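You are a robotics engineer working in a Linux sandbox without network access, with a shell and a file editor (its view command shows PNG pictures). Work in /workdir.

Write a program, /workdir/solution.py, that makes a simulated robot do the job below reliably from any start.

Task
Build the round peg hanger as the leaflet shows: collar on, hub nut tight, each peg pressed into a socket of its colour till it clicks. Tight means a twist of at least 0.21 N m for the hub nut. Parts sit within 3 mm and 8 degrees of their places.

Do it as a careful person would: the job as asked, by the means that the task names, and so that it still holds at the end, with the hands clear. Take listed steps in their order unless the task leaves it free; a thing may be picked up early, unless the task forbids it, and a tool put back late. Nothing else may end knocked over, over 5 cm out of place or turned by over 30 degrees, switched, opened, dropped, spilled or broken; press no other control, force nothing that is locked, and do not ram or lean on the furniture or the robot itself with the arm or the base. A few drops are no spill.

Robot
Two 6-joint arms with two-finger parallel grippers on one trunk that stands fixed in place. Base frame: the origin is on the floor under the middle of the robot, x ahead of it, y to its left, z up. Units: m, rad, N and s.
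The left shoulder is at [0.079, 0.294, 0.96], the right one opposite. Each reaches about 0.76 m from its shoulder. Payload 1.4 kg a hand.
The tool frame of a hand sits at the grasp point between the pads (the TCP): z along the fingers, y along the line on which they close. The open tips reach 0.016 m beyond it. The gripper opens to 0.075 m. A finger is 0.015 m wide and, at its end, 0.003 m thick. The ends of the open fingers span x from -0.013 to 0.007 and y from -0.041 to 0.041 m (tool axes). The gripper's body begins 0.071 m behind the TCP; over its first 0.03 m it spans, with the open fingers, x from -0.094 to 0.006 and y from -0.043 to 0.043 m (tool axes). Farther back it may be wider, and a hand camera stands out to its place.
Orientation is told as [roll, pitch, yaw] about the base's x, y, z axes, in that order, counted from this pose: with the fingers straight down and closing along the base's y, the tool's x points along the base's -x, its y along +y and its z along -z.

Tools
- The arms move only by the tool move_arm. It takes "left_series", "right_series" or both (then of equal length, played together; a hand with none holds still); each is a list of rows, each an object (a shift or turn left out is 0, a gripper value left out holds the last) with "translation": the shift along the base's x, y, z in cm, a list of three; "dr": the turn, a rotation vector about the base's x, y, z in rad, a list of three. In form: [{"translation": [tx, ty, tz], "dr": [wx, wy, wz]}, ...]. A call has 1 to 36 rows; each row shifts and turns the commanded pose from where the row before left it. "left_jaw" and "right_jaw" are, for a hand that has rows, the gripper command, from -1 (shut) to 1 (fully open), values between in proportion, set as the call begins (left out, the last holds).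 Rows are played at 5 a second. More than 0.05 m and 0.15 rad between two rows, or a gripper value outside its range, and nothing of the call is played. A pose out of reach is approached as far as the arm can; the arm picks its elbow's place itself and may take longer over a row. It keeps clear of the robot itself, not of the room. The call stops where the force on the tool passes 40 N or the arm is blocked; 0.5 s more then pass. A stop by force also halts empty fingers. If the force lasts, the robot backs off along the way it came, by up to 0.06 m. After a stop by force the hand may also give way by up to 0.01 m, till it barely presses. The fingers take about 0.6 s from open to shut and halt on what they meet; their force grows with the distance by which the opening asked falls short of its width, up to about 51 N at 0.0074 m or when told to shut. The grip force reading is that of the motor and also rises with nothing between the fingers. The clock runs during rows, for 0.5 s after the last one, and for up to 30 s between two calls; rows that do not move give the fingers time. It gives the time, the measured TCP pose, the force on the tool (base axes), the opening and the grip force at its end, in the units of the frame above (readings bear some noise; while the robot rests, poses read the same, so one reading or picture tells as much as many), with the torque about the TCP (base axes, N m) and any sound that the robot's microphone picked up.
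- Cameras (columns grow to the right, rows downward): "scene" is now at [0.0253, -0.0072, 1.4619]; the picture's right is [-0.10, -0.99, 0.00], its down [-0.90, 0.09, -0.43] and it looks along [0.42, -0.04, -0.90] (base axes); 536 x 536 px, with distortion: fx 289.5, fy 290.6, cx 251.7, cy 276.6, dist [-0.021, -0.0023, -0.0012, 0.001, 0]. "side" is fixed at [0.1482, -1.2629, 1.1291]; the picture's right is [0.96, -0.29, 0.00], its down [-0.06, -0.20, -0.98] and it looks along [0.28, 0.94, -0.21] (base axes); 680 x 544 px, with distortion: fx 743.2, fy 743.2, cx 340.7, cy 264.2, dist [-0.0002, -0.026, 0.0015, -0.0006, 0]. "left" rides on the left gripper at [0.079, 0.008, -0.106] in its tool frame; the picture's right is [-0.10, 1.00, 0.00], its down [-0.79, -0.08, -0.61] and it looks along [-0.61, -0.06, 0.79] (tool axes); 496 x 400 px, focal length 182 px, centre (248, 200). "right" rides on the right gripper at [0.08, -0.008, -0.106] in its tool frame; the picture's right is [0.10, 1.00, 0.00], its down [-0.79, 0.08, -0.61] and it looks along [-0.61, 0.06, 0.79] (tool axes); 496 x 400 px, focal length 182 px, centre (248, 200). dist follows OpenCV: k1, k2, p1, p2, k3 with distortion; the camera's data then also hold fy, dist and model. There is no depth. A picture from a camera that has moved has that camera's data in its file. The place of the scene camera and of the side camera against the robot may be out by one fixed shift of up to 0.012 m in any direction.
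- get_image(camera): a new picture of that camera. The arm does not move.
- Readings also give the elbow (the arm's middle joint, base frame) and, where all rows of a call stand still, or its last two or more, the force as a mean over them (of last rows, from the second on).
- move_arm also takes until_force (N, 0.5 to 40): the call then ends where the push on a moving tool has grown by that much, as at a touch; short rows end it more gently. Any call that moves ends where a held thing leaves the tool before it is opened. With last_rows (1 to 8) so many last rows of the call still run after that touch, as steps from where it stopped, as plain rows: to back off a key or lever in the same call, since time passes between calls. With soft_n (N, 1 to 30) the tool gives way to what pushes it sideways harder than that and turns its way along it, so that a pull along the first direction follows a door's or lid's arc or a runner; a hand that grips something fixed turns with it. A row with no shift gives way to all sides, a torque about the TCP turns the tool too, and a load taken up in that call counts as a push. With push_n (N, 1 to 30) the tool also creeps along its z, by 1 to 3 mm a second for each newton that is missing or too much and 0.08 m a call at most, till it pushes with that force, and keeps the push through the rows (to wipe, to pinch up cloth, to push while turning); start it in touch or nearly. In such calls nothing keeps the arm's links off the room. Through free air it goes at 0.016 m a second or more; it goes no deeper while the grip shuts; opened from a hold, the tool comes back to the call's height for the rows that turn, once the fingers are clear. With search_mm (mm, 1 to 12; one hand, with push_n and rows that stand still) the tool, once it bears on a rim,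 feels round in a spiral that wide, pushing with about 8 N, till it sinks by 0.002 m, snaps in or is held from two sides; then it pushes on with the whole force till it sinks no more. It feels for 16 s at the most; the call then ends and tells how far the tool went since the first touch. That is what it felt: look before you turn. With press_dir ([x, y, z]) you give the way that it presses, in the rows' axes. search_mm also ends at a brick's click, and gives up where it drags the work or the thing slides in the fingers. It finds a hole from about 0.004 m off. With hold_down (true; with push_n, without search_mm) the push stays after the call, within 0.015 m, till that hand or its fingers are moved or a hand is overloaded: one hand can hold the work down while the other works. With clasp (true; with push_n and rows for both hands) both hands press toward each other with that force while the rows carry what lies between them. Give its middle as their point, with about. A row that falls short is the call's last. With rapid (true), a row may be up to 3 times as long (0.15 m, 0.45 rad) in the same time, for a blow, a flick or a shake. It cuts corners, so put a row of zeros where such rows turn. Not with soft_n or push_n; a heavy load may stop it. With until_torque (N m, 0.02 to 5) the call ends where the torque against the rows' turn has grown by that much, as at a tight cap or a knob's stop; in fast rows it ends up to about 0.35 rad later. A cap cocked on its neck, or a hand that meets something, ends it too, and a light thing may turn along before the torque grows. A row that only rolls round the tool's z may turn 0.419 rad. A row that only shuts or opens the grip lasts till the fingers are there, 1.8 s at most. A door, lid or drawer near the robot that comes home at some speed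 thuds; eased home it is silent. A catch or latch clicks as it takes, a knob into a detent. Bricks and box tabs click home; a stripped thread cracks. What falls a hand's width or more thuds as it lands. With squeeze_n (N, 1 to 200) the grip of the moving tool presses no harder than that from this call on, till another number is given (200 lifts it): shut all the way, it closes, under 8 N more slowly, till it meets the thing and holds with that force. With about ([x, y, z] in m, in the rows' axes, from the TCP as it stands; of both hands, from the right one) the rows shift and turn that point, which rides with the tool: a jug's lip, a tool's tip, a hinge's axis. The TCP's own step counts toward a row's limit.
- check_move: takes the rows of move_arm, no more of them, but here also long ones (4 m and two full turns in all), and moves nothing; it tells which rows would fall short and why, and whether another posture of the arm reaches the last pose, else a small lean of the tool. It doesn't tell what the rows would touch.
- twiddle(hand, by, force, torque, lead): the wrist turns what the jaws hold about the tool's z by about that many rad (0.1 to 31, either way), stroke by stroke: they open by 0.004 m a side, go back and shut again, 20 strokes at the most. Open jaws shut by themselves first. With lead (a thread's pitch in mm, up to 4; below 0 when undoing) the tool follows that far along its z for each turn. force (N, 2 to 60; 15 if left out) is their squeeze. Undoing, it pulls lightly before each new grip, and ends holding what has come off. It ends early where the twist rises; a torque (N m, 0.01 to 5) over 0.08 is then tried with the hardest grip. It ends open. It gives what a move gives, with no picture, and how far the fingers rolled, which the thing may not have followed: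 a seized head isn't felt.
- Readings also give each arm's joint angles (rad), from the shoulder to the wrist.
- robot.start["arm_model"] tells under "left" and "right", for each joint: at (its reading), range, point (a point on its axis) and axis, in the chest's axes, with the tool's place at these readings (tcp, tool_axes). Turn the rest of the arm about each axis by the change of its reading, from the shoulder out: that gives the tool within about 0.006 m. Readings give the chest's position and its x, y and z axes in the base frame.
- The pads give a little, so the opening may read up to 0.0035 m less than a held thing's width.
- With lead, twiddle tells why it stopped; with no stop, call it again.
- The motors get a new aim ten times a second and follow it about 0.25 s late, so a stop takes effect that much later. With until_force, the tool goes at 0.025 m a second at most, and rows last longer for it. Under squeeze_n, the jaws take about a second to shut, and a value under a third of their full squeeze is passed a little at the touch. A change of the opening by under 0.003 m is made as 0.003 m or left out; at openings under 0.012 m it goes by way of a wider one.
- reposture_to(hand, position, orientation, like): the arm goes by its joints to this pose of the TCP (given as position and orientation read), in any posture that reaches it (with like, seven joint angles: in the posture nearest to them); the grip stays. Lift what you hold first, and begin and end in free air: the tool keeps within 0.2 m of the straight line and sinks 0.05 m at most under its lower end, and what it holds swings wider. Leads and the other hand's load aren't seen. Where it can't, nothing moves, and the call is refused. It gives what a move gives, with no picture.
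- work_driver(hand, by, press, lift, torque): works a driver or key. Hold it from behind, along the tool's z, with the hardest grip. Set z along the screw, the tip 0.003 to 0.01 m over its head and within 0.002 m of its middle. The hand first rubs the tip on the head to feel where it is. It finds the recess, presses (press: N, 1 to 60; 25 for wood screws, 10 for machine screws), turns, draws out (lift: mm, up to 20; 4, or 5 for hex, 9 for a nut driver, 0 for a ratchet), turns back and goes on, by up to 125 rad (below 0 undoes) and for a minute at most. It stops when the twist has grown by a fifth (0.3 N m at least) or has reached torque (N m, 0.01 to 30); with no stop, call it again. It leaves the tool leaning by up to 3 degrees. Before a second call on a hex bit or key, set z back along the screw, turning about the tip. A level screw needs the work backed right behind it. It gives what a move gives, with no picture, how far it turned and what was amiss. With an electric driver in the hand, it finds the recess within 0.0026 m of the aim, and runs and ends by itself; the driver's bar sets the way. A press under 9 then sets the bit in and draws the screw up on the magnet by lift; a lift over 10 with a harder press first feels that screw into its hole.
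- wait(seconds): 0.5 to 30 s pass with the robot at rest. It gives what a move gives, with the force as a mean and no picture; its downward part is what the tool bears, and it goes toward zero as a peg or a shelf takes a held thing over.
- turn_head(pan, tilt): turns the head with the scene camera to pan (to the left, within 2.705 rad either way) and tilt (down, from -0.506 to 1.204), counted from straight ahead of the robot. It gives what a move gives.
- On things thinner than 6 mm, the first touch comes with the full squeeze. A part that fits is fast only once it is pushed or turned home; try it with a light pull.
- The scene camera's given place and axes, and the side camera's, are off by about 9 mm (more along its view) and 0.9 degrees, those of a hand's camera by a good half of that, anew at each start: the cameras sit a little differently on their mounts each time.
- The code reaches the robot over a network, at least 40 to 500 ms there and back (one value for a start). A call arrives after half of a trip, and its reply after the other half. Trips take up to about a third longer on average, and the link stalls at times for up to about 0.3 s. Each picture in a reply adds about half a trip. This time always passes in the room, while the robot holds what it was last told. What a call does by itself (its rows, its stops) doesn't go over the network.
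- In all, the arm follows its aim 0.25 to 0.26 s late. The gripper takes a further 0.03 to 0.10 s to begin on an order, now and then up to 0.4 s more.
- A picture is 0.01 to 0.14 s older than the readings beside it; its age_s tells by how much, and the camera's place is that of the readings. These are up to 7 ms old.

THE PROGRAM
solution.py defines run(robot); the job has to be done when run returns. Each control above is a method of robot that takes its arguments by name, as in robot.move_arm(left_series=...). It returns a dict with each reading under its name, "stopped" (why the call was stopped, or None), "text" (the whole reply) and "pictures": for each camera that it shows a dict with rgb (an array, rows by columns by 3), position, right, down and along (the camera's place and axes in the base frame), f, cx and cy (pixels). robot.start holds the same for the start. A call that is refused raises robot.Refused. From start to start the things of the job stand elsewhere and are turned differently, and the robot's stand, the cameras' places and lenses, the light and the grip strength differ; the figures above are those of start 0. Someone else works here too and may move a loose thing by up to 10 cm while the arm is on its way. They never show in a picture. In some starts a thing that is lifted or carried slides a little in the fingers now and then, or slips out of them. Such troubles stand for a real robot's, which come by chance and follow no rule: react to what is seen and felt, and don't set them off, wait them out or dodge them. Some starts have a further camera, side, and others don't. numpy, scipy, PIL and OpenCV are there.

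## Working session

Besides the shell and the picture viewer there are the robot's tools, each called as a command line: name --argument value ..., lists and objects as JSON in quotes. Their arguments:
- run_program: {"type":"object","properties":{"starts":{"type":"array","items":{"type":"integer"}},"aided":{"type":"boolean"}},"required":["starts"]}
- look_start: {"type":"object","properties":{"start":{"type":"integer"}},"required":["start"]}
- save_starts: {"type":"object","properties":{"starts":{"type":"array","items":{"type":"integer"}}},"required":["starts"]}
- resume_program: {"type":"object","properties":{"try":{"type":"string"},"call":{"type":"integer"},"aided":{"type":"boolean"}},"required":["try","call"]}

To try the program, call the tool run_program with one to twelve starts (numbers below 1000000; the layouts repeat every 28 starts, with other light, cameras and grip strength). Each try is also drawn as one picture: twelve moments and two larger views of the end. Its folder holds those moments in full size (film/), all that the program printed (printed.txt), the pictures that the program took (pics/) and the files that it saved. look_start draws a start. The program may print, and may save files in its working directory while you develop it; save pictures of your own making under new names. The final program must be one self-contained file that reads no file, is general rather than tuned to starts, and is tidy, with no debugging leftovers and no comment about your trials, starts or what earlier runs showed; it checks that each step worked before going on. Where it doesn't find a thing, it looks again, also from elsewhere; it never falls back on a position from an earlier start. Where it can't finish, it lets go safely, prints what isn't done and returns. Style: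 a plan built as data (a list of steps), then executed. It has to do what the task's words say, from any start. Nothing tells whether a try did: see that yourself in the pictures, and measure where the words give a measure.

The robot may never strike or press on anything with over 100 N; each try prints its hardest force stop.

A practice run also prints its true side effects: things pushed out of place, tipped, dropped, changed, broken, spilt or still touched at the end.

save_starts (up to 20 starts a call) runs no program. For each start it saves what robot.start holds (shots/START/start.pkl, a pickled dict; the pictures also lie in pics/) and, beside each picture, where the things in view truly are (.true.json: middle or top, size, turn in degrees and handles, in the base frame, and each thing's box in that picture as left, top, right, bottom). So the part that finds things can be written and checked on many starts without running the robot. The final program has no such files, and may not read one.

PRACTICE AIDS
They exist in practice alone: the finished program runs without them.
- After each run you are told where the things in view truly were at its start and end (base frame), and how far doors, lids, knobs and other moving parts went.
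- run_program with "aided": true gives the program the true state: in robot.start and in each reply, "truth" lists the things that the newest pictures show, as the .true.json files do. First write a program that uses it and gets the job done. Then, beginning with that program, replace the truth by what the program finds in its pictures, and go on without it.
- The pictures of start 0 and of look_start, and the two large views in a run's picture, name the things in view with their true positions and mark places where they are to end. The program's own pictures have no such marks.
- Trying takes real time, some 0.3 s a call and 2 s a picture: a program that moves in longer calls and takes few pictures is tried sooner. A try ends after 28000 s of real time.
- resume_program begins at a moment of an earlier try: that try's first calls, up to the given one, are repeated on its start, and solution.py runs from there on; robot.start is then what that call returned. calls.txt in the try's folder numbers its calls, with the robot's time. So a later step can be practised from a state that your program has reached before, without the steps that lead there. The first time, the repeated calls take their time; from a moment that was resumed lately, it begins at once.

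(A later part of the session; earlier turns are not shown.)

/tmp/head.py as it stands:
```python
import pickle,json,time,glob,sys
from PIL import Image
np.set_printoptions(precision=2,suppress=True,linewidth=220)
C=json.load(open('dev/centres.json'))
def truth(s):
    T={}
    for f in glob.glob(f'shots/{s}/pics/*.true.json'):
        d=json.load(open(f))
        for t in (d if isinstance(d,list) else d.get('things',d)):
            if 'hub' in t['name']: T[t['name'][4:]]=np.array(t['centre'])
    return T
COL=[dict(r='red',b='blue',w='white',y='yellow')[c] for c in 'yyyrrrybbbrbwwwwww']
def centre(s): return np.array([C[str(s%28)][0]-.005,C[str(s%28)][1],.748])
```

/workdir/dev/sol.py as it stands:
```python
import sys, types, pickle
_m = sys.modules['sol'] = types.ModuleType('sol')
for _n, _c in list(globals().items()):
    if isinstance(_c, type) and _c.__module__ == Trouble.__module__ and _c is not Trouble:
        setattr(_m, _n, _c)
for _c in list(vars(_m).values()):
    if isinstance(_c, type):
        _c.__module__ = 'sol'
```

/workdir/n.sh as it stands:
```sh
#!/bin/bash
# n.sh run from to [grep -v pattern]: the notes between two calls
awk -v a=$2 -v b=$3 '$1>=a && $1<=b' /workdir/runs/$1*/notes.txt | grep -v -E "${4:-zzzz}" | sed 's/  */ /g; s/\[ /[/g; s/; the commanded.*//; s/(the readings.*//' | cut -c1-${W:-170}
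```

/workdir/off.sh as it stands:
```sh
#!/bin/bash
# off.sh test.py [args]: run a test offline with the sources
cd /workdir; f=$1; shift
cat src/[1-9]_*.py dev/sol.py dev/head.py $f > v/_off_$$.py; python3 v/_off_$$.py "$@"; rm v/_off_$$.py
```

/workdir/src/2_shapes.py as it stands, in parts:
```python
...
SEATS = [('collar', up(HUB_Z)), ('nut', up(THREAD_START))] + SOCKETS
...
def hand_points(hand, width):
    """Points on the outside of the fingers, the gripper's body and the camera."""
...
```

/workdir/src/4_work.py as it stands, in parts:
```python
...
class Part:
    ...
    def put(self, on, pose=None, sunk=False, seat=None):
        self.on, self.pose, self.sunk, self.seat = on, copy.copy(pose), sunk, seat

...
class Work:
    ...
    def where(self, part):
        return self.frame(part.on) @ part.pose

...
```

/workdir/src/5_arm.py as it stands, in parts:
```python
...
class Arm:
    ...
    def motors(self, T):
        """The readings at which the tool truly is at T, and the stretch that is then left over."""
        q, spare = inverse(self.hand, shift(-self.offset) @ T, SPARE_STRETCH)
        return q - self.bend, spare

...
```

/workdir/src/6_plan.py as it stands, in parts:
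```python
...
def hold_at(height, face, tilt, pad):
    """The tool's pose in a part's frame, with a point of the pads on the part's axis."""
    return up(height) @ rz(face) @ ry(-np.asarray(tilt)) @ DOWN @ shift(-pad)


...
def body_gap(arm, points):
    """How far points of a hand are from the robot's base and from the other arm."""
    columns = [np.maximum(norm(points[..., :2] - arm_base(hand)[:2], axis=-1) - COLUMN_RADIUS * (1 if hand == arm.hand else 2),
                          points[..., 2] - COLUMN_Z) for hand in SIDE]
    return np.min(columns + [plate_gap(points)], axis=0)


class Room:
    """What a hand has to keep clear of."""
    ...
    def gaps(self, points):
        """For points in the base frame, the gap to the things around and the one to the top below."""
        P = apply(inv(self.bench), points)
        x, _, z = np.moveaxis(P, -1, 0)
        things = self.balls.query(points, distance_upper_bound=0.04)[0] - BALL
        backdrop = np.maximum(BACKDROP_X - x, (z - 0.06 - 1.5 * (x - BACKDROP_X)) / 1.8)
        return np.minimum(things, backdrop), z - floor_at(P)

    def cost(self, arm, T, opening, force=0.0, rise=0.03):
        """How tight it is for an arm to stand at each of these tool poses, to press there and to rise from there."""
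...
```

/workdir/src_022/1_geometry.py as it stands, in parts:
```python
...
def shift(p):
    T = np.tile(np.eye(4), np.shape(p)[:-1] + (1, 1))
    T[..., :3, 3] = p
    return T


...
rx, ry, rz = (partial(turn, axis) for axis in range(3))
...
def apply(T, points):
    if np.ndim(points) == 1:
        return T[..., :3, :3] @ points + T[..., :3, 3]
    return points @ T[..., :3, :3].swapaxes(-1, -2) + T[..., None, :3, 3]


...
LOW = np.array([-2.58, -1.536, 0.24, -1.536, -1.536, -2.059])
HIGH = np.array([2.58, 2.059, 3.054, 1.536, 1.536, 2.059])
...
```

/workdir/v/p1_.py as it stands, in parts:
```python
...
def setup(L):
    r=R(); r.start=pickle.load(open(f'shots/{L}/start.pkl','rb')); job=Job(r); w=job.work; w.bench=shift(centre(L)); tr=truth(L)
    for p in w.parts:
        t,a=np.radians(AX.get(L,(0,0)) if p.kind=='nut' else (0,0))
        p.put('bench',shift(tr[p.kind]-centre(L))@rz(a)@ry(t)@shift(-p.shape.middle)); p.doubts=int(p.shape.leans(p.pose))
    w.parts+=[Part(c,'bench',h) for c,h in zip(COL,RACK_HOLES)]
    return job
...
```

```bash
cd /workdir && cat src/2_shapes.py src/4_work.py
```

```text
# ---------------------------------------------------------------- the kit and the hand, as convex solids

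def disc(radius, z0, z1, x=0.0, y=0.0, sides=16):
    rim = np.tile(circle(sides), 2)
    return np.column_stack([x + radius * np.cos(rim), y + radius * np.sin(rim), np.repeat([z0, z1], sides)])


def box(x0, x1, y0, y1, z0, z1):
    return grid([x0, x1], [y0, y1], [z0, z1])


# Both the bench's frame and the wheel's lie on the mat, in the middle of their thing.
MAT_X, MAT_Y, TABLE_Z, RACK_Z = 0.149, 0.379, -0.008, 0.012
HUB_Z, SOCKET_Z, STUD_Z, THREAD_PITCH = 0.012, 0.0155, 0.0435, 0.00125
RING_HEIGHT, STEM, THREAD_START = 0.016, 0.010, 0.035
SNUG_Z = HUB_Z + RING_HEIGHT
RACK_ROWS = (-0.075, 0.005, 0.085)
RACK_HOLES = shift(grid(RACK_ROWS, [-0.332, -0.277, -0.222, 0.222, 0.277, 0.332], [RACK_Z]))
COLOURS = ('white', 'red', 'yellow', 'blue')
SOCKETS = ([(COLOURS[1 + i % 3], shift(apply(rz(a), [0.128, 0, SOCKET_Z]))) for i, a in enumerate(circle(12))]
           + [('white', shift(apply(rz(a + np.pi / 6), [0.068, 0, SOCKET_Z]))) for a in circle(6)])
# Every place on the wheel, with the kind of part that belongs there.
SEATS = [('collar', up(HUB_Z)), ('nut', up(THREAD_START))] + SOCKETS

BENCH = ([('wood', box(-MAT_X - 0.025, MAT_X + 0.03, -MAT_Y - 0.05, MAT_Y + 0.03, TABLE_Z, TABLE_Z)),
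          ('mat', box(-MAT_X, MAT_X, -MAT_Y, MAT_Y, 0, 0))]
         + [('wood', box(x - 0.0118, x + 0.0118, s * 0.2003, s * 0.3537, 0, RACK_Z)) for s in (1, -1) for x in RACK_ROWS])
RIM_PIECE = np.vstack([apply(rz(a), grid([0.1246, 0.132], [0], [0, 0.0102])) for a in circle(36)[:2]])
WHEEL = ([('teal', apply(rz(a), RIM_PIECE)) for a in circle(36)]
         + [('teal', apply(rz(a + np.pi / 6), box(0, 0.128, -0.0031, 0.0031, 0, 0.010))) for a in circle(6)]
         + [('teal', disc(0.0177, 0, HUB_Z, sides=24))]
         + [('teal', disc(0.0089, 0, 0.0145, *T[:2, 3])) for _, T in SOCKETS]
         + [(colour, disc(0.0092, 0.0148, SOCKET_Z, *T[:2, 3])) for colour, T in SOCKETS]
         + [('hole', disc(0.0032, SOCKET_Z, SOCKET_Z, *T[:2, 3], sides=10)) for _, T in SOCKETS])
STUD = [[('teal', disc(0.004, HUB_Z, 0.026, sides=12))], [('steel', disc(0.004, SNUG_Z, STUD_Z, sides=12))]]

# For keeping clear, things are filled with balls of this radius.
BALL = 0.007
BENCH_BALLS = np.vstack([grid([x - 0.005, x + 0.005], s * np.arange(0.206, 0.35, 0.006), [RACK_Z - BALL])
                         for s in (1, -1) for x in RACK_ROWS])
WHEEL_BALLS = np.vstack([apply(rz(circle(120)), [0.128, 0, 0.004]), grid([0], [0], np.arange(0.005, STUD_Z - 0.004, 0.004))]
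                        + [apply(rz(a + np.pi / 6), grid(np.arange(0.006, 0.128, 0.006), [0], [0.003])) for a in circle(6)]
                        + [disc(0.003, SOCKET_Z - BALL, 0, *T[:2, 3], sides=4) for _, T in SOCKETS])


def floor_at(P):
    """The height of the mat or the table under points of the bench."""
    return np.where((np.abs(P[..., 0]) < MAT_X + 0.002) & (np.abs(P[..., 1]) < MAT_Y + 0.002), 0, TABLE_Z)


class Peg:
    """A peg about the seat of its flange. Its stem points down z and its legs spread along y."""
    opening, widths, clicks, patience = 0.036, (0.008, 0.026), True, 2
    pads = np.array([[-0.003, 0, 0], [0.003, 0, 0.012]])
    tip = np.array([0, 0, -STEM])
    spins = rz(circle(2))
    easy_tilt = np.radians(18)
    core, surround = 0.004, 0.05
    faces = [0, np.pi / 2]
    # Turns in which it may be found, and in which it may be laid down.
    found_in = np.array([rz(a) @ ry(np.pi / 2) @ rz(face) for face in faces for a in circle(36)])
    laid_in = found_in[:36:3]

    def __init__(self, colour):
        size = 1.25 if colour == 'white' else 1.0
        legs = [[(s * 0.0066, 0.033), (s * 0.0098, 0.0045), (s * 0.008, 0.0045), (0, 0.036)] for s in (1, -1)]
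        head = [(s * y, z) for s in (1, -1) for y, z in ((0.0036, 0.060), (0.0066, 0.0445), (0.0066, 0.033))]
        slabs = [size * np.array([[x, y, z] for x in (-0.0058, 0.0058) for y, z in side]) for side in legs + [head]]
        pieces = [disc(0.0028, -STEM, 0, sides=10), disc(0.0062, 0, 0.002, sides=12), disc(0.002, 0, 0.035 * size, sides=6)]
        self.material, self.body = colour, [(colour, points) for points in pieces + slabs]
        self.top, self.grip_z, self.middle = 0.060 * size, 0.048 * size, np.array([0, 0, 0.027 * size])
        self.balls = np.vstack([grid([0], [0], np.linspace(-0.004, self.top - 0.005, 14)),
                                grid([0], [-0.004 * size, 0.004 * size], np.linspace(0.006, 0.02, 3))])

    def solids(self, eye, sunk):
        return self.body[1:] if sunk else self.body

    def entry(self, place):
        """How far above its place the part begins to go in."""
        return STEM

    def leans(self, T):
        """Whether a loose part may be propped on something, so that its tilt is in doubt."""
        return False

    def favour(self, T):
        """How much likelier than others a loose pose is, on the scale of a picture's fit."""
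        return -0.1 * abs(T[2, 2])


class Ring:
    """The collar or the nut, about the middle of its underside."""
    opening, widths, clicks, patience = 0.042, (0.022, 0.033), False, 1
    pads = np.array([[0, 0, 0.007], [0, 0, 0.010]])
    tip = np.zeros(3)
    easy_tilt = np.radians(15)
    core, surround = 0.009, 0.022
    top, grip_z, middle = RING_HEIGHT, 0.011, np.array([0, 0, RING_HEIGHT / 2])
    faces = [0]
    laid_in = np.array([np.eye(4)] + [rz(a) @ ry(np.pi / 2) for a in circle(12)])

    def __init__(self, material, radius, boss):
        self.material, self.boss = material, boss
        self.spins = rz(circle(36))
        tilts = (0.45, 0.85, np.pi / 2) + (2.6,) * (boss > 0)
        self.found_in = np.array([np.eye(4)] + [rz(a) @ ry(tilt) for a in circle(12) for tilt in tilts] + [DOWN] * (boss > 0))
        if not boss:
            self.spins = np.vstack([self.spins, self.spins @ up(RING_HEIGHT) @ DOWN])
        self.drums = [(0.009, 0, boss)] * (boss > 0) + [(radius, boss, RING_HEIGHT)]
        self.balls = disc(radius - BALL, BALL, RING_HEIGHT - BALL, sides=8)

    def solids(self, eye, sunk):
        solids = []
        for radius, z0, z1 in self.drums[::1 if eye[2] > self.boss else -1]:
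            solids.append((self.material, disc(radius, z0, z1, sides=24)))
            solids += [('face', disc(radius, z, z, sides=24)) for z, shows in ((z0, eye[2] < z0), (z1, eye[2] > z1)) if shows]
        ends = [z for z, shows in ((0, eye[2] < 0), (RING_HEIGHT, eye[2] > RING_HEIGHT)) if shows and not sunk]
        return solids + [('hole', disc(0.0043, z, z, sides=12)) for z in ends]

    def entry(self, place):
        return STUD_Z - place[2, 3]

    def leans(self, T):
        beside_mat = floor_at(apply(T, self.middle)) < floor_at(apply(T, disc(0.018, 0, RING_HEIGHT))).max()
        return bool(beside_mat or 0.25 < abs(T[2, 2]) < 0.9999)

    def favour(self, T):
        return 0.07 * (T[2, 2] > 0.9999 and not self.leans(T)) - 0.04 * (self.boss > 0 and T[2, 2] < -0.3)


SHAPES = {'collar': Ring('black', 0.015, 0), 'nut': Ring('orange', 0.014, 0.005), **{colour: Peg(colour) for colour in COLOURS}}

# Sections of a finger: z, front x, back x, thickness.
FINGER = np.array([[15.5, 5.5, 3.5, 0.2], [12, 7, -3.7, 1.4], [2, 7, -12.8, 3.4], [-12, 7, -22.2, 5.6],
                   [-26, 7, -30.1, 11.1], [-40, 7, -41, 17.1], [-54, 7, -55, 22.8], [-60, 7, -85, 23]]) / 1000
HAND_BODY = [('unknown', box(-0.094, 0.009, -0.08, 0.08, -0.1, -0.050))]
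CAMERA = {hand: np.array([0.079, 0.008 * side, -0.106]) for hand, side in SIDE.items()}
FULL_OPENING = 0.075
# The robot's own base: the corners of its plate, and the columns that bear the arms.
PLATE_ENDS, COLUMN_RADIUS, COLUMN_Z = np.array([[-0.3, -0.434, 0.79], [0.166, 0.434, 0.861]]), 0.07, 1.1
PLATE = [('unknown', grid(*(PLATE_ENDS + [[0], [0.008]]).T))]


def finger_sections(width):
    """Triangles across each finger, from the tip back."""
    return np.array([[[[x, s * (width / 2 + y), z] for x, y in ((front, thick), (front, -0.001), (back, -0.001))]
                      for z, front, back, thick in FINGER] for s in (1, -1)])


def finger_solids(width):
    return [('hand', np.vstack(cuts[i:i + 2])) for cuts in finger_sections(width) for i in range(len(cuts) - 1)]


def hand_points(hand, width):
    """Points on the outside of the fingers, the gripper's body and the camera."""
    cuts = finger_sections(width)
    cuts = np.concatenate([cuts, (cuts[:, 1:] + cuts[:, :-1]) / 2], 1)
    fingers = np.vstack([cuts[:, :, 1], *np.linspace(cuts[:, :, 0], cuts[:, :, 2], 4)]).reshape(-1, 3)
    body = np.vstack([grid(np.linspace(-0.094, 0.006, 10), spread(0.044, 0.011), [-0.068]), disc(0.043, -0.1, -0.16, -0.054, sides=8)])
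    boom = grid([0.025, 0.04, 0.055], [0], [-0.1])
    camera = CAMERA[hand] + apply(ry(-0.66), lattice(0.0115, 0.0115, 0.0115, 0.0115))
    return np.vstack([fingers, body, boom, camera])


# ---------------------------------------------------------------- what is where

FREE, FLAT = [0.03] * 3 + [0.1] * 3, np.array([1, 1, 1e-3, 1e-3, 1e-3, 1])
WIDE_REACHES, CLOSE_REACHES = (8, 6, 4, 2.5, 2, 2), (4, 3, 2, 2)
SEARCH = grid(spread(0.19, 0.004), spread(0.52, 0.004), [0.005]).reshape(len(spread(0.19, 0.004)), -1, 3)
Guess = namedtuple('Guess', 'fit pose')
fit_of = attrgetter('fit')


def at_rest(shape, turned, spot):
    """The pose of a part that is let down with its middle over a spot of the bench."""
    T = shift([*spot[:2], 0]) @ turned @ shift(-shape.middle)
    P = apply(T, np.vstack([points for _, points in shape.solids(np.zeros(3), False)]))
    return up((floor_at(P) - P[:, 2]).max()) @ T


class Part:
    """A part, what it is on (the bench, the wheel, an arm, or None while that isn't known) and its pose there.

    It is sunk while it is in a hole or on the stud, has a seat once that is its own, and is done once it is home there.
    It was pushed if the hand felt it go home. Its doubts count the reasons to think that the hand holds it askew.
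    """

    def __init__(self, kind, on=None, pose=None):
        self.kind, self.shape, self.pushed, self.done, self.doubts = kind, SHAPES[kind], False, False, 0
        self.put(on, pose, sunk=on is not None)

    def put(self, on, pose=None, sunk=False, seat=None):
        self.on, self.pose, self.sunk, self.seat = on, copy.copy(pose), sunk, seat

    def askew(self):
        """Whether it has to be laid down and taken anew before it is fitted."""
        return self.doubts >= self.shape.patience

    def tip(self):
        """The end that goes in first, in the frame of what it is on."""
        return apply(self.pose, self.shape.tip)

    def play(self):
        """How far its pose may be out."""
        if isinstance(self.shape, Ring):
            return [1e-6, 1e-6, 0.002, 1e-6, 1e-6, 1e-6] if self.sunk else [0.003] * 3 + [0.05, 0.05, 1e-6]
        return [0.001, 0.001, 0.002, 0.03, 0.03, 0.1] if self.sunk else [0.002] * 3 + [0.04] * 3


class Sight:
    """A picture and the poses fitted to it: the bench in the camera's frame, the wheel on the bench, and some parts."""

    def __init__(self, work, view, bench, parts=(), arm=None):
        self.work, self.view, self.parts, self.arm = work, view, list(parts), arm
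        self.poses = [bench, work.wheel] + [part.pose for part in parts]
        self.found = self.sought = np.zeros(len(self.poses))

    def scene(self, poses):
        wheel = poses[0] @ poses[1]
        holders = {'bench': (poses[0], [0]), 'wheel': (wheel, [0, 1])}
        if self.arm:
            holders[self.arm] = (self.arm.mount, [])
        frames = [poses[0], wheel] + [holders[part.on][0] @ pose for part, pose in zip(self.parts, poses[2:])]
        standing, held = [((solids, wheel, [0, 1]), solids[0][1][-1, 2]) for solids in STUD], []
        for part in self.work.parts:
            if part.on in holders:
                T, blocks = holders[part.on]
                if part in self.parts:
                    block = 2 + self.parts.index(part)
                    T, blocks = frames[block], blocks + [block]
                else:
                    T, blocks = T @ part.pose, [] if part.kind == 'white' or part.on == 'wheel' else blocks
                thing = (part.shape.solids(inv(T)[:3, 3], part.sunk), T, blocks)
                (held if part.on is self.arm else standing).append((thing, part.pose[2, 3] + part.shape.top))
        eye, to_bench = inv(poses[0])[:3, 3], inv(poses[0])
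        standing.sort(key=lambda entry: 0.05 * entry[1] - norm((to_bench @ entry[0][1])[:2, 3] - eye[:2]))
        things = [(BENCH, poses[0], [0]), (WHEEL, wheel, [0, 1])] + [thing for thing, _ in standing + held]
        if self.arm:
            things += [(finger_solids(self.arm.width), self.arm.mount, []), (HAND_BODY, self.arm.mount, [])]
        return things + [(PLATE, inv(self.view.told), [])], frames

    def tool(self):
        """Where the picture puts the tool, in the base frame."""
        return self.work.bench @ inv(self.poses[0]) @ self.arm.mount

    def paint(self):
        return Painting(self.view, self.scene(self.poses)[0])

    def balance(self):
        self.view.balance(self.paint().materials() == CODE['mat'])

    def fit(self, reaches, wheel=0.002):
        sigmas = [FREE, FLAT * [wheel, wheel, wheel, 1e-3, 1e-3, 10 * wheel]] + [part.play() for part in self.parts]
        self.poses, self.found, self.sought = fit_poses(self.view, self.scene, self.poses, sigmas, reaches)

    def support(self, *blocks):
        """The share of their edges that the picture bears out."""
        return self.found[list(blocks)].sum() / (self.sought[list(blocks)].sum() + 3)

    def sound(self, both, each):
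        """Whether the picture bears out the bench and the wheel, as far as it shows them."""
        return bool(self.support(0, 1) > both) and all(self.support(b) > each or self.sought[b] < 80 for b in (0, 1))

    def match(self, block, frame, stages):
        return match_colours(self.view, self.scene(self.poses)[0], block, self.poses[0] @ up(0.005), frame, stages)

    def seek_camera(self):
        """Turns the camera till the model's colours lie on the picture's."""
        step = 3 / self.view.f
        stages = [grid([0], [0], [0], spread(0.15, step), spread(0.15, step), spread(0.1, 0.05)),
                  grid([0], [0], [0], spread(step, step / 2), spread(step, step / 2), spread(0.024, 0.012))]
        self.poses[0] = self.match(0, np.eye(4), stages) @ self.poses[0]

    def seek_wheel(self, distance):
        """Shifts and turns the wheel till its colours lie on the picture's."""
        stages = [planar(distance, 0.006, [0]), planar(0.004, 0.002, spread(np.pi / 2, 0.03))]
        self.poses[1] = self.poses[1] @ self.match(1, self.poses[0] @ self.poses[1], stages)

    def alone(self, shape, T, sunk=False):
        """The picture around one part at T (camera frame), and the things to paint there."""
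        return (self.view.window(apply(T, shape.middle), shape.surround + 0.035),
                [(shape.solids(inv(T)[:3, 3], sunk), T, [0]), (finger_solids(self.arm.width), self.arm.mount, [])])

    def slid(self, shape, frame, pose, shifts, sunk=False):
        """A part's pose in a frame (camera frame) after the one of the shifts that fits the picture best."""
        fits = match_shape(*self.alone(shape, frame @ pose, sunk), frame, shifts)
        return Guess(fits.max(), shift(shifts[fits.argmax()]) @ pose)

    def hides(self, part):
        """Whether the robot's plate is, or nearly is, between the camera and a part."""
        middle = apply(self.view.told @ self.poses[0] @ part.pose, part.shape.middle)
        return plate_gap(np.linspace(self.view.told[:3, 3], middle, 60)).min() < 0.006

    def follow(self, part):
        """The pose of a loose part that may have shifted a little on the bench."""
        near = self.slid(part.shape, self.poses[0], part.pose, lattice(0.008, 0.008, 0, 0.001))
        return self.slid(part.shape, self.poses[0], near.pose, lattice(0.001, 0.001, 0, 0.00025))

    def in_hand(self, part):
        """How well a held part fits the picture as it was taken, and the best fit if it has slid between the fingers."""
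        def best(pose, angles, reach, step):
            return max((self.slid(part.shape, self.arm.mount, ry(a) @ pose, lattice(reach, 0.0005, reach, step)) for a in angles), key=fit_of)
        same = best(part.pose, spread(0.015, 0.015), 0.001, 0.0005)
        slid = best(best(part.pose, spread(0.9, 0.05), 0.012, 0.001).pose, spread(0.045, 0.015), 0.003, 0.0005)
        note('in hand %.2f %.2f' % (same.fit, slid.fit), untwist(slid.pose @ inv(part.pose))[[0, 2, 4]] * 1000)  # DEV
        return same, slid

    def on_seat(self, part, heights):
        """The pose of a part on the wheel at the one of the heights that fits best."""
        wheel, shifts = self.poses[0] @ self.poses[1], lattice(0.0004, 0.0004, 0.001, 0.0004)
        return max((self.slid(part.shape, wheel, up(z - part.pose[2, 3]) @ part.pose, shifts, True) for z in heights), key=fit_of)

    def bare_tops(self):
        """The pixels where the model has the bare mat, the bare table, and nothing at all."""
        painting = Painting(self.view, self.scene(self.poses)[0][:-1])
        return painting.materials() == CODE['mat'], painting.solid[::2, ::2] == 1, painting.solid[::2, ::2] == 0

    def contrast(self, shape):
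        """For each place of the search grid, how much more it has a part's colour than all around it."""
        red, yellow, bright = np.moveaxis(self.view.look, -1, 0)
        toward = {'black': -bright, 'white': bright, 'orange': np.maximum(red, 0), 'red': np.maximum(red, 0),
                  'yellow': np.maximum(yellow, 0), 'blue': np.maximum(-yellow, 0)}[shape.material].astype(np.float32)
        mat, table, _ = tops = self.bare_tops()
        for top, sampled in ((mat, mat), (~mat, table)):
            toward[top] -= np.median(toward[sampled]) if sampled.any() else 0
        if shape.material in ('black', 'white'):
            toward = np.minimum(toward, toward * ramp(np.hypot(red, yellow), 0.09, 0.05))
        bare = cv2.erode(sum(tops).astype(np.float32), np.ones((3, 3)))
        P = apply(self.poses[0], SEARCH.reshape(-1, 3))
        across = np.cross(P, [0, 1, 0])
        axes = np.stack([across, np.cross(P, across)], 1)
        axes /= norm(axes, axis=2, keepdims=True)

        def around(radius, count):
            points = P[:, None] + radius * apply(rz(circle(count)), [1, 0, 0])[:, :2] @ axes
            uv = np.where(points[..., 2:] > NEAR, self.view.pixels(points), -9)
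            return sample(toward, uv), sample(bare, uv) > 0.5
        (inner, bare_inner), (outer, bare_outer) = around(shape.core, 8), around(shape.surround, 12)
        inside = (inner * bare_inner).sum(1) / np.maximum(bare_inner.sum(1), 1)
        outside = np.sort(np.where(bare_outer, outer, -9), 1)[:, -3:].mean(1)
        score = np.where((bare_inner.sum(1) > 2) & (bare_outer.sum(1) > 4), inside - outside, 0) * np.sqrt(bare_inner.mean(1))
        return cv2.GaussianBlur(score.reshape(SEARCH.shape[:2]), (0, 0), 0.7)

    def roundness(self):
        """For each place of the search grid, how well the picture shows the collar's top there: a rim around a dark, grey bore."""
        bare = cv2.erode(sum(self.bare_tops()).astype(np.float32), np.ones((3, 3)))
        P = apply(self.poses[0], cv2.resize(SEARCH, None, fx=4, fy=4) * [1, 1, 0] + [0, 0, RING_HEIGHT])
        uv = np.where(P[..., 2:] > NEAR, self.view.pixels(P), -9)
        bright = cv2.GaussianBlur(np.sqrt(self.view.rgb.mean(2)), (0, 0), 0.5)
        slope, way = (cv2.Sobel(image, -1, 1, 0) + 1j * cv2.Sobel(image, -1, 0, 1) for image in (bright, sample(bright, uv)))
        power = np.abs(slope) ** 2
        edge = sample(bare * power / (power + 6 * np.median(power) + 1e-6), uv)
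        offsets = np.add.outer(1j * spread(18, 1), spread(18, 1))

        def along_circle(weight, radius, order):
            band = np.exp(-0.5 * ((np.abs(offsets) - radius) / 0.6) ** 2)
            return np.maximum(0, sum(cv2.filter2D(weight * wave(order * np.angle(way)), -1, band * wave(order * np.angle(offsets)))
                                     for wave in (np.cos, np.sin))) / band.sum()
        grey = sample(ramp(norm(self.view.look[..., :2], axis=2), 0.12, 0.07), uv)
        score = np.sqrt(along_circle(edge, 15, 2) * along_circle(edge * grey, 4.3, 1))
        return cv2.dilate(score, np.ones((4, 4)))[2::4, 2::4]


def make_out(sights, shape, spot):
    """The pose near a spot of the bench at which a loose part fits the pictures best, and how well (0 to 1)."""
    eyes = np.array([inv(sight.poses[0])[:3, 3] for sight in sights])
    first, last = eyes[[0, -1]] - spot
    one_sided = first @ last > 0.8 * norm(first) * norm(last)

    def crossed(turned):
        apart = [sight.slid(shape, sight.poses[0], at_rest(shape, turned, spot), lattice(0.02, 0.02, 0, 0.0012)) for sight in sights]
        middles = np.array([apply(guess.pose, shape.middle) for guess in apart])
        rays = (middles - eyes) / norm(middles - eyes, axis=1, keepdims=True)
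        across = np.eye(3) - rays[:, :, None] * rays[:, None] + np.diag([0, 0, 1 if one_sided else 0.01])
        middle = np.linalg.solve(across.sum(0), np.einsum('kij,kj->i', across, middles))
        return Guess(np.mean([guess.fit for guess in apart]), shift(middle) @ turned @ shift(-shape.middle))

    def slid(T, reach, step, rests):
        shifts = lattice(reach, reach, 0 if rests else reach, step)
        fits = np.mean([match_shape(*sight.alone(shape, sight.poses[0] @ T), sight.poses[0], shifts) for sight in sights], 0)
        return Guess(fits.max(), shift(shifts[fits.argmax()]) @ T)

    def refined(guess):
        T, flat = guess.pose, abs(guess.pose[2, 2]) > 0.9999
        if flat:
            T = slid(at_rest(shape, shift(-T[:3, 3]) @ T, apply(T, shape.middle)), 0.006, 0.001, True).pose
        for angle in () if flat else (0.15, 0.1, 0.05, 0.025):
            turns = shift(shape.middle) @ twist(angle * np.vstack([np.eye(6)[3:], -np.eye(6)[3:], np.zeros(6)])) @ shift(-shape.middle)
            T = max((slid(T @ R, 0.002, 0.0007, one_sided) for R in turns), key=fit_of).pose
        fit, T = slid(T, 0.001, 0.00025, flat or one_sided)
        tint = max(match_tint(*sight.alone(shape, sight.poses[0] @ T), shape.material) for sight in sights)
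        return Guess((fit + shape.favour(T)) * tint, T)
    guesses = sorted(map(crossed, shape.found_in), key=lambda guess: guess.fit + shape.favour(guess.pose))
    return max(map(refined, guesses[-6:]), key=fit_of)


def likely_spots(sights, kind):
    """Places on the bench where a part of this kind may lie, the likeliest first."""
    score = np.zeros(SEARCH.shape[:2])
    for sight in sights:
        score += sight.contrast(SHAPES[kind])
        if kind == 'collar':
            score += 0.5 * np.maximum(sight.roundness() - 0.35, 0)
    peaks = (score == cv2.dilate(score, np.ones((15, 15)))) & (score > 0.015)
    likely_spots.scores = np.sort(score[peaks])[::-1]  # DEV
    return SEARCH[peaks][np.argsort(-score[peaks])]


class Work:
    """The bench (mat and racks) in the base frame, the wheel on it, and the parts."""

    def __init__(self):
        self.bench, self.wheel = shift([0.45, 0, 0.75]), np.eye(4)
        self.parts = [Part('collar'), Part('nut')]

    def frame(self, on):
        return self.bench if on == 'bench' else self.bench @ self.wheel if on == 'wheel' else on.tool()

    def where(self, part):
        return self.frame(part.on) @ part.pose

    def find_bench(self, view):
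        """Finds the wheel and the mat in a picture of the head's camera."""
        sight = Sight(self, view, inv(view.told) @ self.bench)
        sight.poses[0] = sight.poses[0] @ sight.match(1, sight.poses[0], [planar(0.3, 0.008, [0]), planar(0.008, 0.002, [0])])
        sight.poses[0] = sight.poses[0] @ sight.match(0, sight.poses[0], [planar(0, 1, spread(0.8, 0.02))])
        sight.balance()
        sight.seek_wheel(0.012)
        sight.fit((5, 4, 3, 2, 2, 2), wheel=0.01)
        sight.balance()
        return sight

    def read_racks(self, sight):
        """Lists the pegs in the racks by their colours; there is one for each socket."""
        eye = inv(sight.poses[0])[:3, 3]
        order = np.argsort(-norm(RACK_HOLES[:, :2, 3] - eye[:2], axis=1))
        painting = Painting(sight.view, [(SHAPES['red'].body[3:], sight.poses[0] @ RACK_HOLES[i], [i]) for i in order])
        looks = [sight.view.look[painting.moved_by(i)] for i in range(len(RACK_HOLES))]
        shares = [[0 if colour == 'white' else likeness(look, colour).sum() / (len(look) + 5) for colour, _ in SOCKETS] for look in looks]
        self.parts += [Part(SOCKETS[j][0], 'bench', RACK_HOLES[i]) for i, j in zip(*linear_sum_assignment(shares, maximize=True))]
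```

```bash
cd /workdir && ls runs | tail -12; for s in 189 217 245; do echo == $s; ./n.sh 023_start$s 0 400 "look\|nudge\|off \|wiggle\|press" | grep -A14 "hub nut on" | cut -c1-170; done; cat v/c5.py; cat v/p1_.py
```

```text
022_start154
022_start160
022_start161
022_start165
022_start166
023_start177
023_start182
023_start188
023_start189
023_start193
023_start217
023_start245
== 189
 39 84 == hub nut on
 41 88 head [477 223] [583 434] wheel [0. -1. -0.5]
 43 95 look 0 [418 450] [456 521] jump [5. 0.2 -0.9] wheel [0.2 -0.4 -1. ]
 43 95 find nut [-144. -204.] fit 0.76 [-156.3 -200.2 12.5] axis [-74.8 10. 65.7]
 46 108 look 0 [423 37] [541 59] jump [-0.1 -2.3 -1.4] wheel [-0.8 -1.4 1.5]
 46 108 find nut [-144. -204.] fit 0.40 [-154.8 -197.6 17.1] axis [-76.8 0. 64.1] two
 48 121 reply move_arm {'right hand out of reach, approached as far as the arm can': "row 11 (row 11: the arm would meet the robot's body; short by 0.009 m and 0.0 rad)"}
 48 121 TROUBLE right hand out of reach, approached as far as the arm can
 50 123 reply move_arm {'right hand out of reach, approached as far as the arm can': "row 1 (row 1: the arm would meet the robot's body; short by 0.004 m and 0.0 rad)"}
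 50 123 TROUBLE right hand out of reach, approached as far as the arm can
 52 125 reply move_arm {'right hand out of reach, approached as far as the arm can': "row 1 (row 1: the arm would meet the robot's body; short by 0.005 m and 0.0 rad)"}
 52 125 TROUBLE right hand out of reach, approached as far as the arm can
 54 128 reply move_arm {'right hand out of reach, approached as far as the arm can': "row 1 (row 1: the arm would meet the robot's body; short by 0.004 m and 0.0 rad)"}
 54 128 TROUBLE right hand out of reach, approached as far as the arm can
 56 130 reply move_arm {'right hand out of reach, approached as far as the arm can': "row 1 (row 1: the arm would meet the robot's body; short by 0.004 m and 0.0 rad)"}
== 217
 39 84 == hub nut on
 41 88 head [415 213] [523 345] wheel [1.9 -1.1 0.3]
 43 94 look 0 [454 437] [486 504] jump [4. -0.1 0.2] wheel [0.7 0.5 -3.6]
 43 94 find nut [-144. -204.] fit 0.84 [-158.8 -202.3 4.5] axis [-75.7 9.9 64.5]
 46 107 look 0 [440 13] [544 16] jump [-0. -2.9 -0.9] wheel [0.1 -0.6 -4.3]
 46 107 find nut [-144. -204.] fit 0.48 [-159.9 -203.6 1.7] axis [-70.5 16.9 68.9] two
 48 112 look 0 [440 12] [550 14] jump [0.1 -0.1 -0.1] wheel [-0. -0.8 -5.5]
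 48 112 find nut [-144. -204.] fit 0.50 [-159. -203.2 3. ] axis [-74.8 10. 65.7] two
 48 112 TROUBLE no hand can bring the nut part to its seat
 50 118 TROUBLE no hand can bring the nut part to its seat
 52 120 TROUBLE no hand can bring the nut part to its seat
 54 123 TROUBLE no hand can bring the nut part to its seat
 56 125 TROUBLE no hand can bring the nut part to its seat
 58 128 TROUBLE no hand can bring the nut part to its seat
 58 128 == letting go
== 245
 39 80 == hub nut on
 41 84 head [393 202] [506 312] wheel [2.2 -1.2 -1.7]
 43 91 look 0 [411 441] [441 503] jump [3.2 1.5 -0.9] wheel [0.4 0. -2.4]
 43 91 find nut [-148. -204.] fit 0.83 [-156.4 -199.7 12. ] axis [-72.5 13.3 67.6]
 46 103 look 0 [539 0] [651 0] jump [-0.9 -1.5 -1. ] wheel [0.4 0. -2.4]
 46 103 find nut [-148. -204.] fit 0.80 [-159. -203.4 2.4] axis [-74.3 14.9 65.3] two
 46 103 TROUBLE no hand can bring the nut part to its seat
 48 109 TROUBLE no hand can bring the nut part to its seat
 50 111 TROUBLE no hand can bring the nut part to its seat
 52 114 TROUBLE no hand can bring the nut part to its seat
 54 116 TROUBLE no hand can bring the nut part to its seat
 56 118 TROUBLE no hand can bring the nut part to its seat
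 56 118 == letting go
exec(open('v/p1_.py').read().split('for L in')[0])
job=setup(21); nut=job.work.parts[1]; job.work.parts[0].put('wheel',SEATS[0][1],True,0); arm=job.arms[1]; room=Room(job.work,nut); sh=nut.shape
W=job.work.where(nut); hand=hand_points("right",sh.opening)
for pad in (0,1):
 for spin in range(0,360,10):
  for tilt in (60,65,70,75,80,-60,-65,-70,-75,-80):
    T=W@rz(np.radians(spin))@hold_at(sh.grip_z,0,np.radians(tilt),sh.pads[pad]); pts=apply(T,hand); b=body_gap(arm,pts); th,fl=room.gaps(pts); i=b.argmin(); j=th.argmin()
    if min(b.min(),th.min())>-.001 and fl.min()>-.002: print(pad,spin,tilt,'cost %.1f'%room.cost(arm,T[None],sh.opening)[0],'z',T[:3,2],'body %.0f'%(b[i]*1000),hand[i]*1000,'things %.0f'%(th[j]*1000),hand[j]*1000,'floor %.0f'%(fl.min()*1000))
class R: pass
AX={3:(48,-88),14:(48,-88),21:(48,180),20:(28,-88),25:(28,-88),7:(90,-90),9:(90,178)}
def setup(L):
    r=R(); r.start=pickle.load(open(f'shots/{L}/start.pkl','rb')); job=Job(r); w=job.work; w.bench=shift(centre(L)); tr=truth(L)
    for p in w.parts:
        t,a=np.radians(AX.get(L,(0,0)) if p.kind=='nut' else (0,0))
        p.put('bench',shift(tr[p.kind]-centre(L))@rz(a)@ry(t)@shift(-p.shape.middle)); p.doubts=int(p.shape.leans(p.pose))
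    w.parts+=[Part(c,'bench',h) for c,h in zip(COL,RACK_HOLES)]
    return job
def note(*a): pass
def sim(job,kind):
    out=''
    for _ in range(3):
        try: way=job.choose(kind)
        except Trouble as t: return out+kind[0].upper()+'XXX '
        job.active=way.arm; way.part.put(*way.place); way.part.doubts=0; t=np.degrees(np.arctan2(-way.hold[2,0],-way.hold[2,2]))
        out+='%s%s%.0f%s:%.0f%s'%(kind[0],way.arm.hand[0].upper(),-t,'f' if abs(way.hold[0,1])>.5 else '',way.cost,' ' if way.place.seat is not None else '>')
        if way.place.seat is not None: return out
    return out+'LOOP '
for L in range(28):
    t=time.time(); job=setup(L); out=sim(job,'collar')+sim(job,'nut')
    print(L,centre(L)[:2],out,round(time.time()-t,1),flush=True)
```

```bash
cd /workdir && cat > v/c7.py <<'E'
exec(open('v/p1_.py').read().split('for L in')[0])
job=setup(21); nut=job.work.parts[1]; job.work.parts[0].put('wheel',SEATS[0][1],True,0); arm=job.arms[1]; sh=nut.shape
ax=np.array([-.748,.11,.655]); t,a=np.arccos(ax[2]),np.arctan2(ax[1],ax[0])
nut.pose=shift([-.159,-.2032,.003])@rz(a)@ry(t)@shift(-sh.middle)
print(job.work.bench[:3,3]); room=Room(job.work,nut)
W=job.work.where(nut); hand=hand_points("right",sh.opening)
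rows=[]
for pad in (0,1):
 for spin in range(0,360,5):
  for tilt in list(range(-100,-39,5))+list(range(40,101,5)):
    T=W@rz(np.radians(spin))@hold_at(sh.grip_z,0,np.radians(tilt),sh.pads[pad]); pts=apply(T,hand); b=body_gap(arm,pts); th,fl=room.gaps(pts); i=b.argmin(); j=th.argmin()
    q,sp=arm.motors(T)
    if b.min()>0.002 and th.min()>-.005 and fl.min()>-.001 and np.minimum(q-LOW,HIGH-q).min()>.05: rows.append((-min(b.min(),th.min()+.005,2*fl.min()+.005),pad,spin,tilt,'cost %.1f'%room.cost(arm,T[None],sh.opening)[0],'z',T[:3,2],'body %.0f'%(b[i]*1000),hand[i]*1000,'things %.0f'%(th[j]*1000),hand[j]*1000,'floor %.0f'%(fl.min()*1000), 'lim %.2f'%np.minimum(q-LOW,HIGH-q).min()))
for r in sorted(rows,key=lambda r:r[0])[:22]: print(*r[1:])
E
./off.sh v/c7.py
```

```text
[ 0.34 -0.15  0.75]
0 180 -70 cost inf z [-0.35  0.05 -0.93] body 11 [  7.   -29.35 -19.  ] things -0 [-60.67 -11.   -68.  ] floor 2 lim 0.63
1 180 -80 cost inf z [-0.51  0.07 -0.86] body 15 [  7.  -26.6 -12. ] things -1 [-60.67 -11.   -68.  ] floor 3 lim 0.77
1 180 -70 cost inf z [-0.35  0.05 -0.93] body 12 [  7.   -29.35 -19.  ] things -1 [-60.67 -11.   -68.  ] floor 5 lim 0.63
1 215 -75 cost inf z [-0.4  -0.5  -0.77] body 5 [ 81.03   3.5  -89.86] things 3 [-94.  44. -68.] floor -0 lim 0.69
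1 200 -75 cost inf z [-0.44 -0.27 -0.86] body 12 [  55.    0. -100.] things -1 [-49.56 -44.   -68.  ] floor 1 lim 0.68
1 185 -80 cost inf z [-0.52 -0.01 -0.86] body 16 [  7.  -26.6 -12. ] things -1 [-60.67 -11.   -68.  ] floor 2 lim 0.78
0 180 -80 cost inf z [-0.51  0.07 -0.86] body 16 [  7.   -29.35 -19.  ] things -2 [-60.67 -11.   -68.  ] floor 3 lim 0.78
0 185 -70 cost inf z [-0.36 -0.03 -0.93] body 11 [  95.14    3.5  -108.03] things -2 [-60.67 -11.   -68.  ] floor 4 lim 0.61
1 200 -80 cost inf z [-0.52 -0.26 -0.81] body 15 [ 81.03   3.5  -89.86] things -2 [-49.56 -33.   -68.  ] floor -0 lim 0.76
1 180 -65 cost inf z [-0.27  0.04 -0.96] body 3 [  95.14    3.5  -108.03] things -1 [-71.78 -11.   -68.  ] floor 6 lim 0.55
1 180 -85 cost inf z [-0.58  0.09 -0.81] body 16 [  7.  -26.6 -12. ] things -2 [-49.56 -11.   -68.  ] floor 3 lim 0.69
0 175 -70 cost inf z [-0.34  0.13 -0.93] body 10 [ 81.03 -19.5  -89.86] things -2 [-60.67   0.   -68.  ] floor 3 lim 0.64
1 185 -70 cost inf z [-0.36 -0.03 -0.93] body 12 [  95.14    3.5  -108.03] things -2 [-60.67 -11.   -68.  ] floor 3 lim 0.62
0 180 -75 cost inf z [-0.43  0.06 -0.9 ] body 12 [  55.    0. -100.] things -2 [-60.67 -11.   -68.  ] floor 1 lim 0.71
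0 180 -85 cost inf z [-0.58  0.09 -0.81] body 18 [  7. -20. -12.] things -2 [-60.67 -11.   -68.  ] floor 2 lim 0.70
1 205 -75 cost inf z [-0.43 -0.35 -0.83] body 11 [ 81.03   3.5  -89.86] things -2 [-49.56 -44.   -68.  ] floor -1 lim 0.68
1 205 -70 cost inf z [-0.35 -0.35 -0.87] body 3 [  95.14    3.5  -108.03] things -0 [-60.67 -44.   -68.  ] floor 1 lim 0.60
1 175 -70 cost inf z [-0.34  0.13 -0.93] body 10 [  7.   -29.35 -19.  ] things -2 [-60.67   0.   -68.  ] floor 6 lim 0.64
1 180 -75 cost inf z [-0.43  0.06 -0.9 ] body 14 [  7. -20. -12.] things -2 [-60.67 -11.   -68.  ] floor 4 lim 0.71
0 185 -85 cost inf z [-0.59 -0.   -0.81] body 16 [  7.  -26.6 -12. ] things -2 [-49.56 -11.   -68.  ] floor 0 lim 0.71
1 195 -75 cost inf z [-0.45 -0.19 -0.87] body 13 [  55.    0. -100.] things -2 [-60.67 -33.   -68.  ] floor 2 lim 0.69
1 165 -75 cost inf z [-0.37  0.31 -0.87] body 10 [  7.  -32.1 -26. ] things -2 [-82.89 -44.   -68.  ] floor 6 lim 0.76
```

View /workdir/start0/pics/000_side.png

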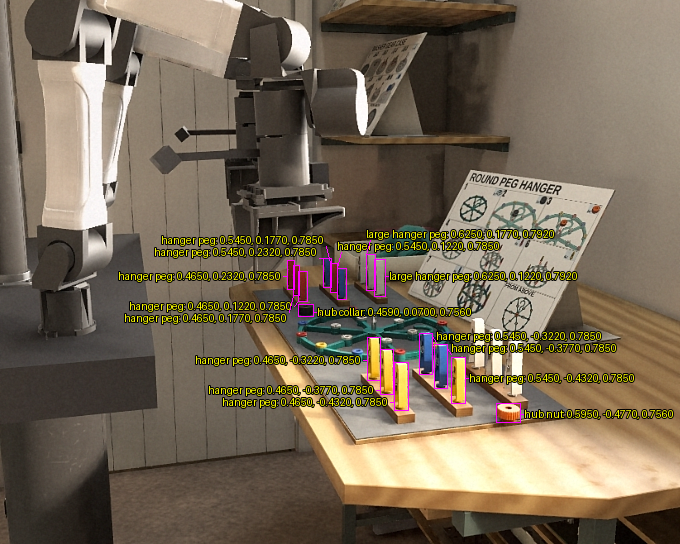

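```bash
cd /workdir && cat v/show.py; cat dev/head.py | head -60; ./off.sh v/show.py 023_start217 0 2 43 46
```

```text
# show.py run radius_mm cols calls... : crops round the held part (or the TCP) with the model's outline
D=load(sys.argv[1]); rad=float(sys.argv[2])/1000; cols=int(sys.argv[3]); last={n:b for c,n,b in D['sights']}; ims=[]; size=1280//cols
for n in map(int,sys.argv[4:]):
    n=min((k for k in last if k is not None and k>=n)); s=revive(last[n],D['pictures'][n]); part=[p for p in s.work.parts if s.arm is not None and p.on is s.arm]
    if rad>0 and s.arm is not None:
        w=s.view.window(apply(s.arm.mount@part[0].pose,part[0].shape.middle*.5) if part else apply(s.arm.mount,np.array([0,0,.02])),rad)
    else: w=s.view
    k=size/w.w; im=cv2.resize(np.clip(w.rgb*110/max(np.median(w.rgb),60),0,255).astype(np.uint8),None,fx=k,fy=k,interpolation=cv2.INTER_CUBIC)
    things=[(a,T,[0] if b or a[0][0] not in('hand','unknown') else []) for a,T,b in s.scene(s.poses)[0]]
    for u,v in (w.pixels(Painting(w,things).edges(2)[0])+.5)*k-.5: im[int(round(v)),int(round(u))]=(255,0,255) if rad<=0 else (255,255,255)
    cv2.putText(im,'%d'%n,(1,11),0,.45,(255,255,0)); ims.append(im)
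sheet(ims,'v/a.png',cols)
import pickle,json,time,glob,sys
from PIL import Image
np.set_printoptions(precision=2,suppress=True,linewidth=220)
C=json.load(open('dev/centres.json'))
def truth(s):
    T={}
    for f in glob.glob(f'shots/{s}/pics/*.true.json'):
        d=json.load(open(f))
        for t in (d if isinstance(d,list) else d.get('things',d)):
            if 'hub' in t['name']: T[t['name'][4:]]=np.array(t['centre'])
    return T
COL=[dict(r='red',b='blue',w='white',y='yellow')[c] for c in 'yyyrrrybbbrbwwwwww']
def centre(s): return np.array([C[str(s%28)][0]-.005,C[str(s%28)][1],.748])
def note(*a): print(*a)
def keep(s): pass
def load(run):
    f=glob.glob(f'runs/{run}*/log.pkl')[0] if not run.endswith('.pkl') else run
    D=pickle.load(open(f,'rb'))
    fs=sorted((g for g in glob.glob(f[:-7]+'pics/*.png') if '/000_' not in g),key=lambda g:int(g.split('/')[-1].split('_')[0]))
    for k,g in zip(sorted(D.get('pictures',{})),fs[-len(D.get('pictures',{})):]): D['pictures'][k]['file']=g
    return D
def rgb_of(p): return cv2.imdecode(p['png'],1) if 'png' in p else np.array(Image.open(p['file']).convert('RGB'))
def picture(D,n):
    p=dict(D['pictures'][n]); p['rgb']=rgb_of(p); return p
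def sights(D,want=None):
    out=[]
    for call,n,s in D['sights']:
        if want is not None and n not in want: continue
        s=pickle.loads(s); s.number=n
        for p in s.work.parts: p.shape=SHAPES[p.kind]
        if n in D['pictures']:
            s.view=View(picture(D,n)); s.balance()
            out.append(s)
    return out
def draw(s,scale=2,crop=None,edges=True):
    im=cv2.resize(np.clip(s.view.rgb,0,255).astype(np.uint8),None,fx=scale,fy=scale,interpolation=cv2.INTER_CUBIC)
    if edges:
        P,n,i,o,ow=s.paint().edges(2.5)
        for u,v in (s.view.pixels(P)+.5)*scale-.5: im[int(round(v)),int(round(u))]=(255,0,255)
    if crop is not None:
        l,t,r,b=[int(c*scale) for c in crop]; im=im[max(t,0):b,max(l,0):r]
    return im
def sheet(ims,out,cols):
    h=max(i.shape[0] for i in ims); w=max(i.shape[1] for i in ims)
    W=np.zeros((h*((len(ims)+cols-1)//cols),w*cols,3),np.uint8)
    for k,im in enumerate(ims): W[k//cols*h:k//cols*h+im.shape[0],k%cols*w:k%cols*w+im.shape[1]]=im
    Image.fromarray(W).save(out)
def scatter(sets,xr,yr,title='',size=330,step=10,ystep=None):
    im=np.full((size,size,3),255,np.uint8)
    f=lambda x,y:(int((x-xr[0])/(xr[1]-xr[0])*size),int(size-(y-yr[0])/(yr[1]-yr[0])*size))
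    ystep=ystep or step
    for x in np.arange(np.ceil(xr[0]/step),xr[1]/step)*step: cv2.line(im,f(x,yr[0]),f(x,yr[1]),(120,)*3 if abs(x)<1e-9 else (225,)*3)
    for y in np.arange(np.ceil(yr[0]/ystep),yr[1]/ystep)*ystep: cv2.line(im,f(xr[0],y),f(xr[1],y),(120,)*3 if abs(y)<1e-9 else (225,)*3)
    for (xs,ys),c in zip(sets,[(220,0,0),(0,0,220),(0,150,0),(200,120,0),(150,0,150),(0,150,150)]*3):
        for x,y in zip(xs,ys): cv2.circle(im,f(x,y),1,c,-1)
    cv2.putText(im,title,(4,14),0,.45,(0,0,0)); cv2.rectangle(im,(0,0),(size-1,size-1),(0,0,0))
    return im
def revive(blob,pic):
    s=pickle.loads(blob); s.view=View({**pic,'rgb':rgb_of(pic)})
    for p in s.work.parts: p.shape=SHAPES[p.kind]
```

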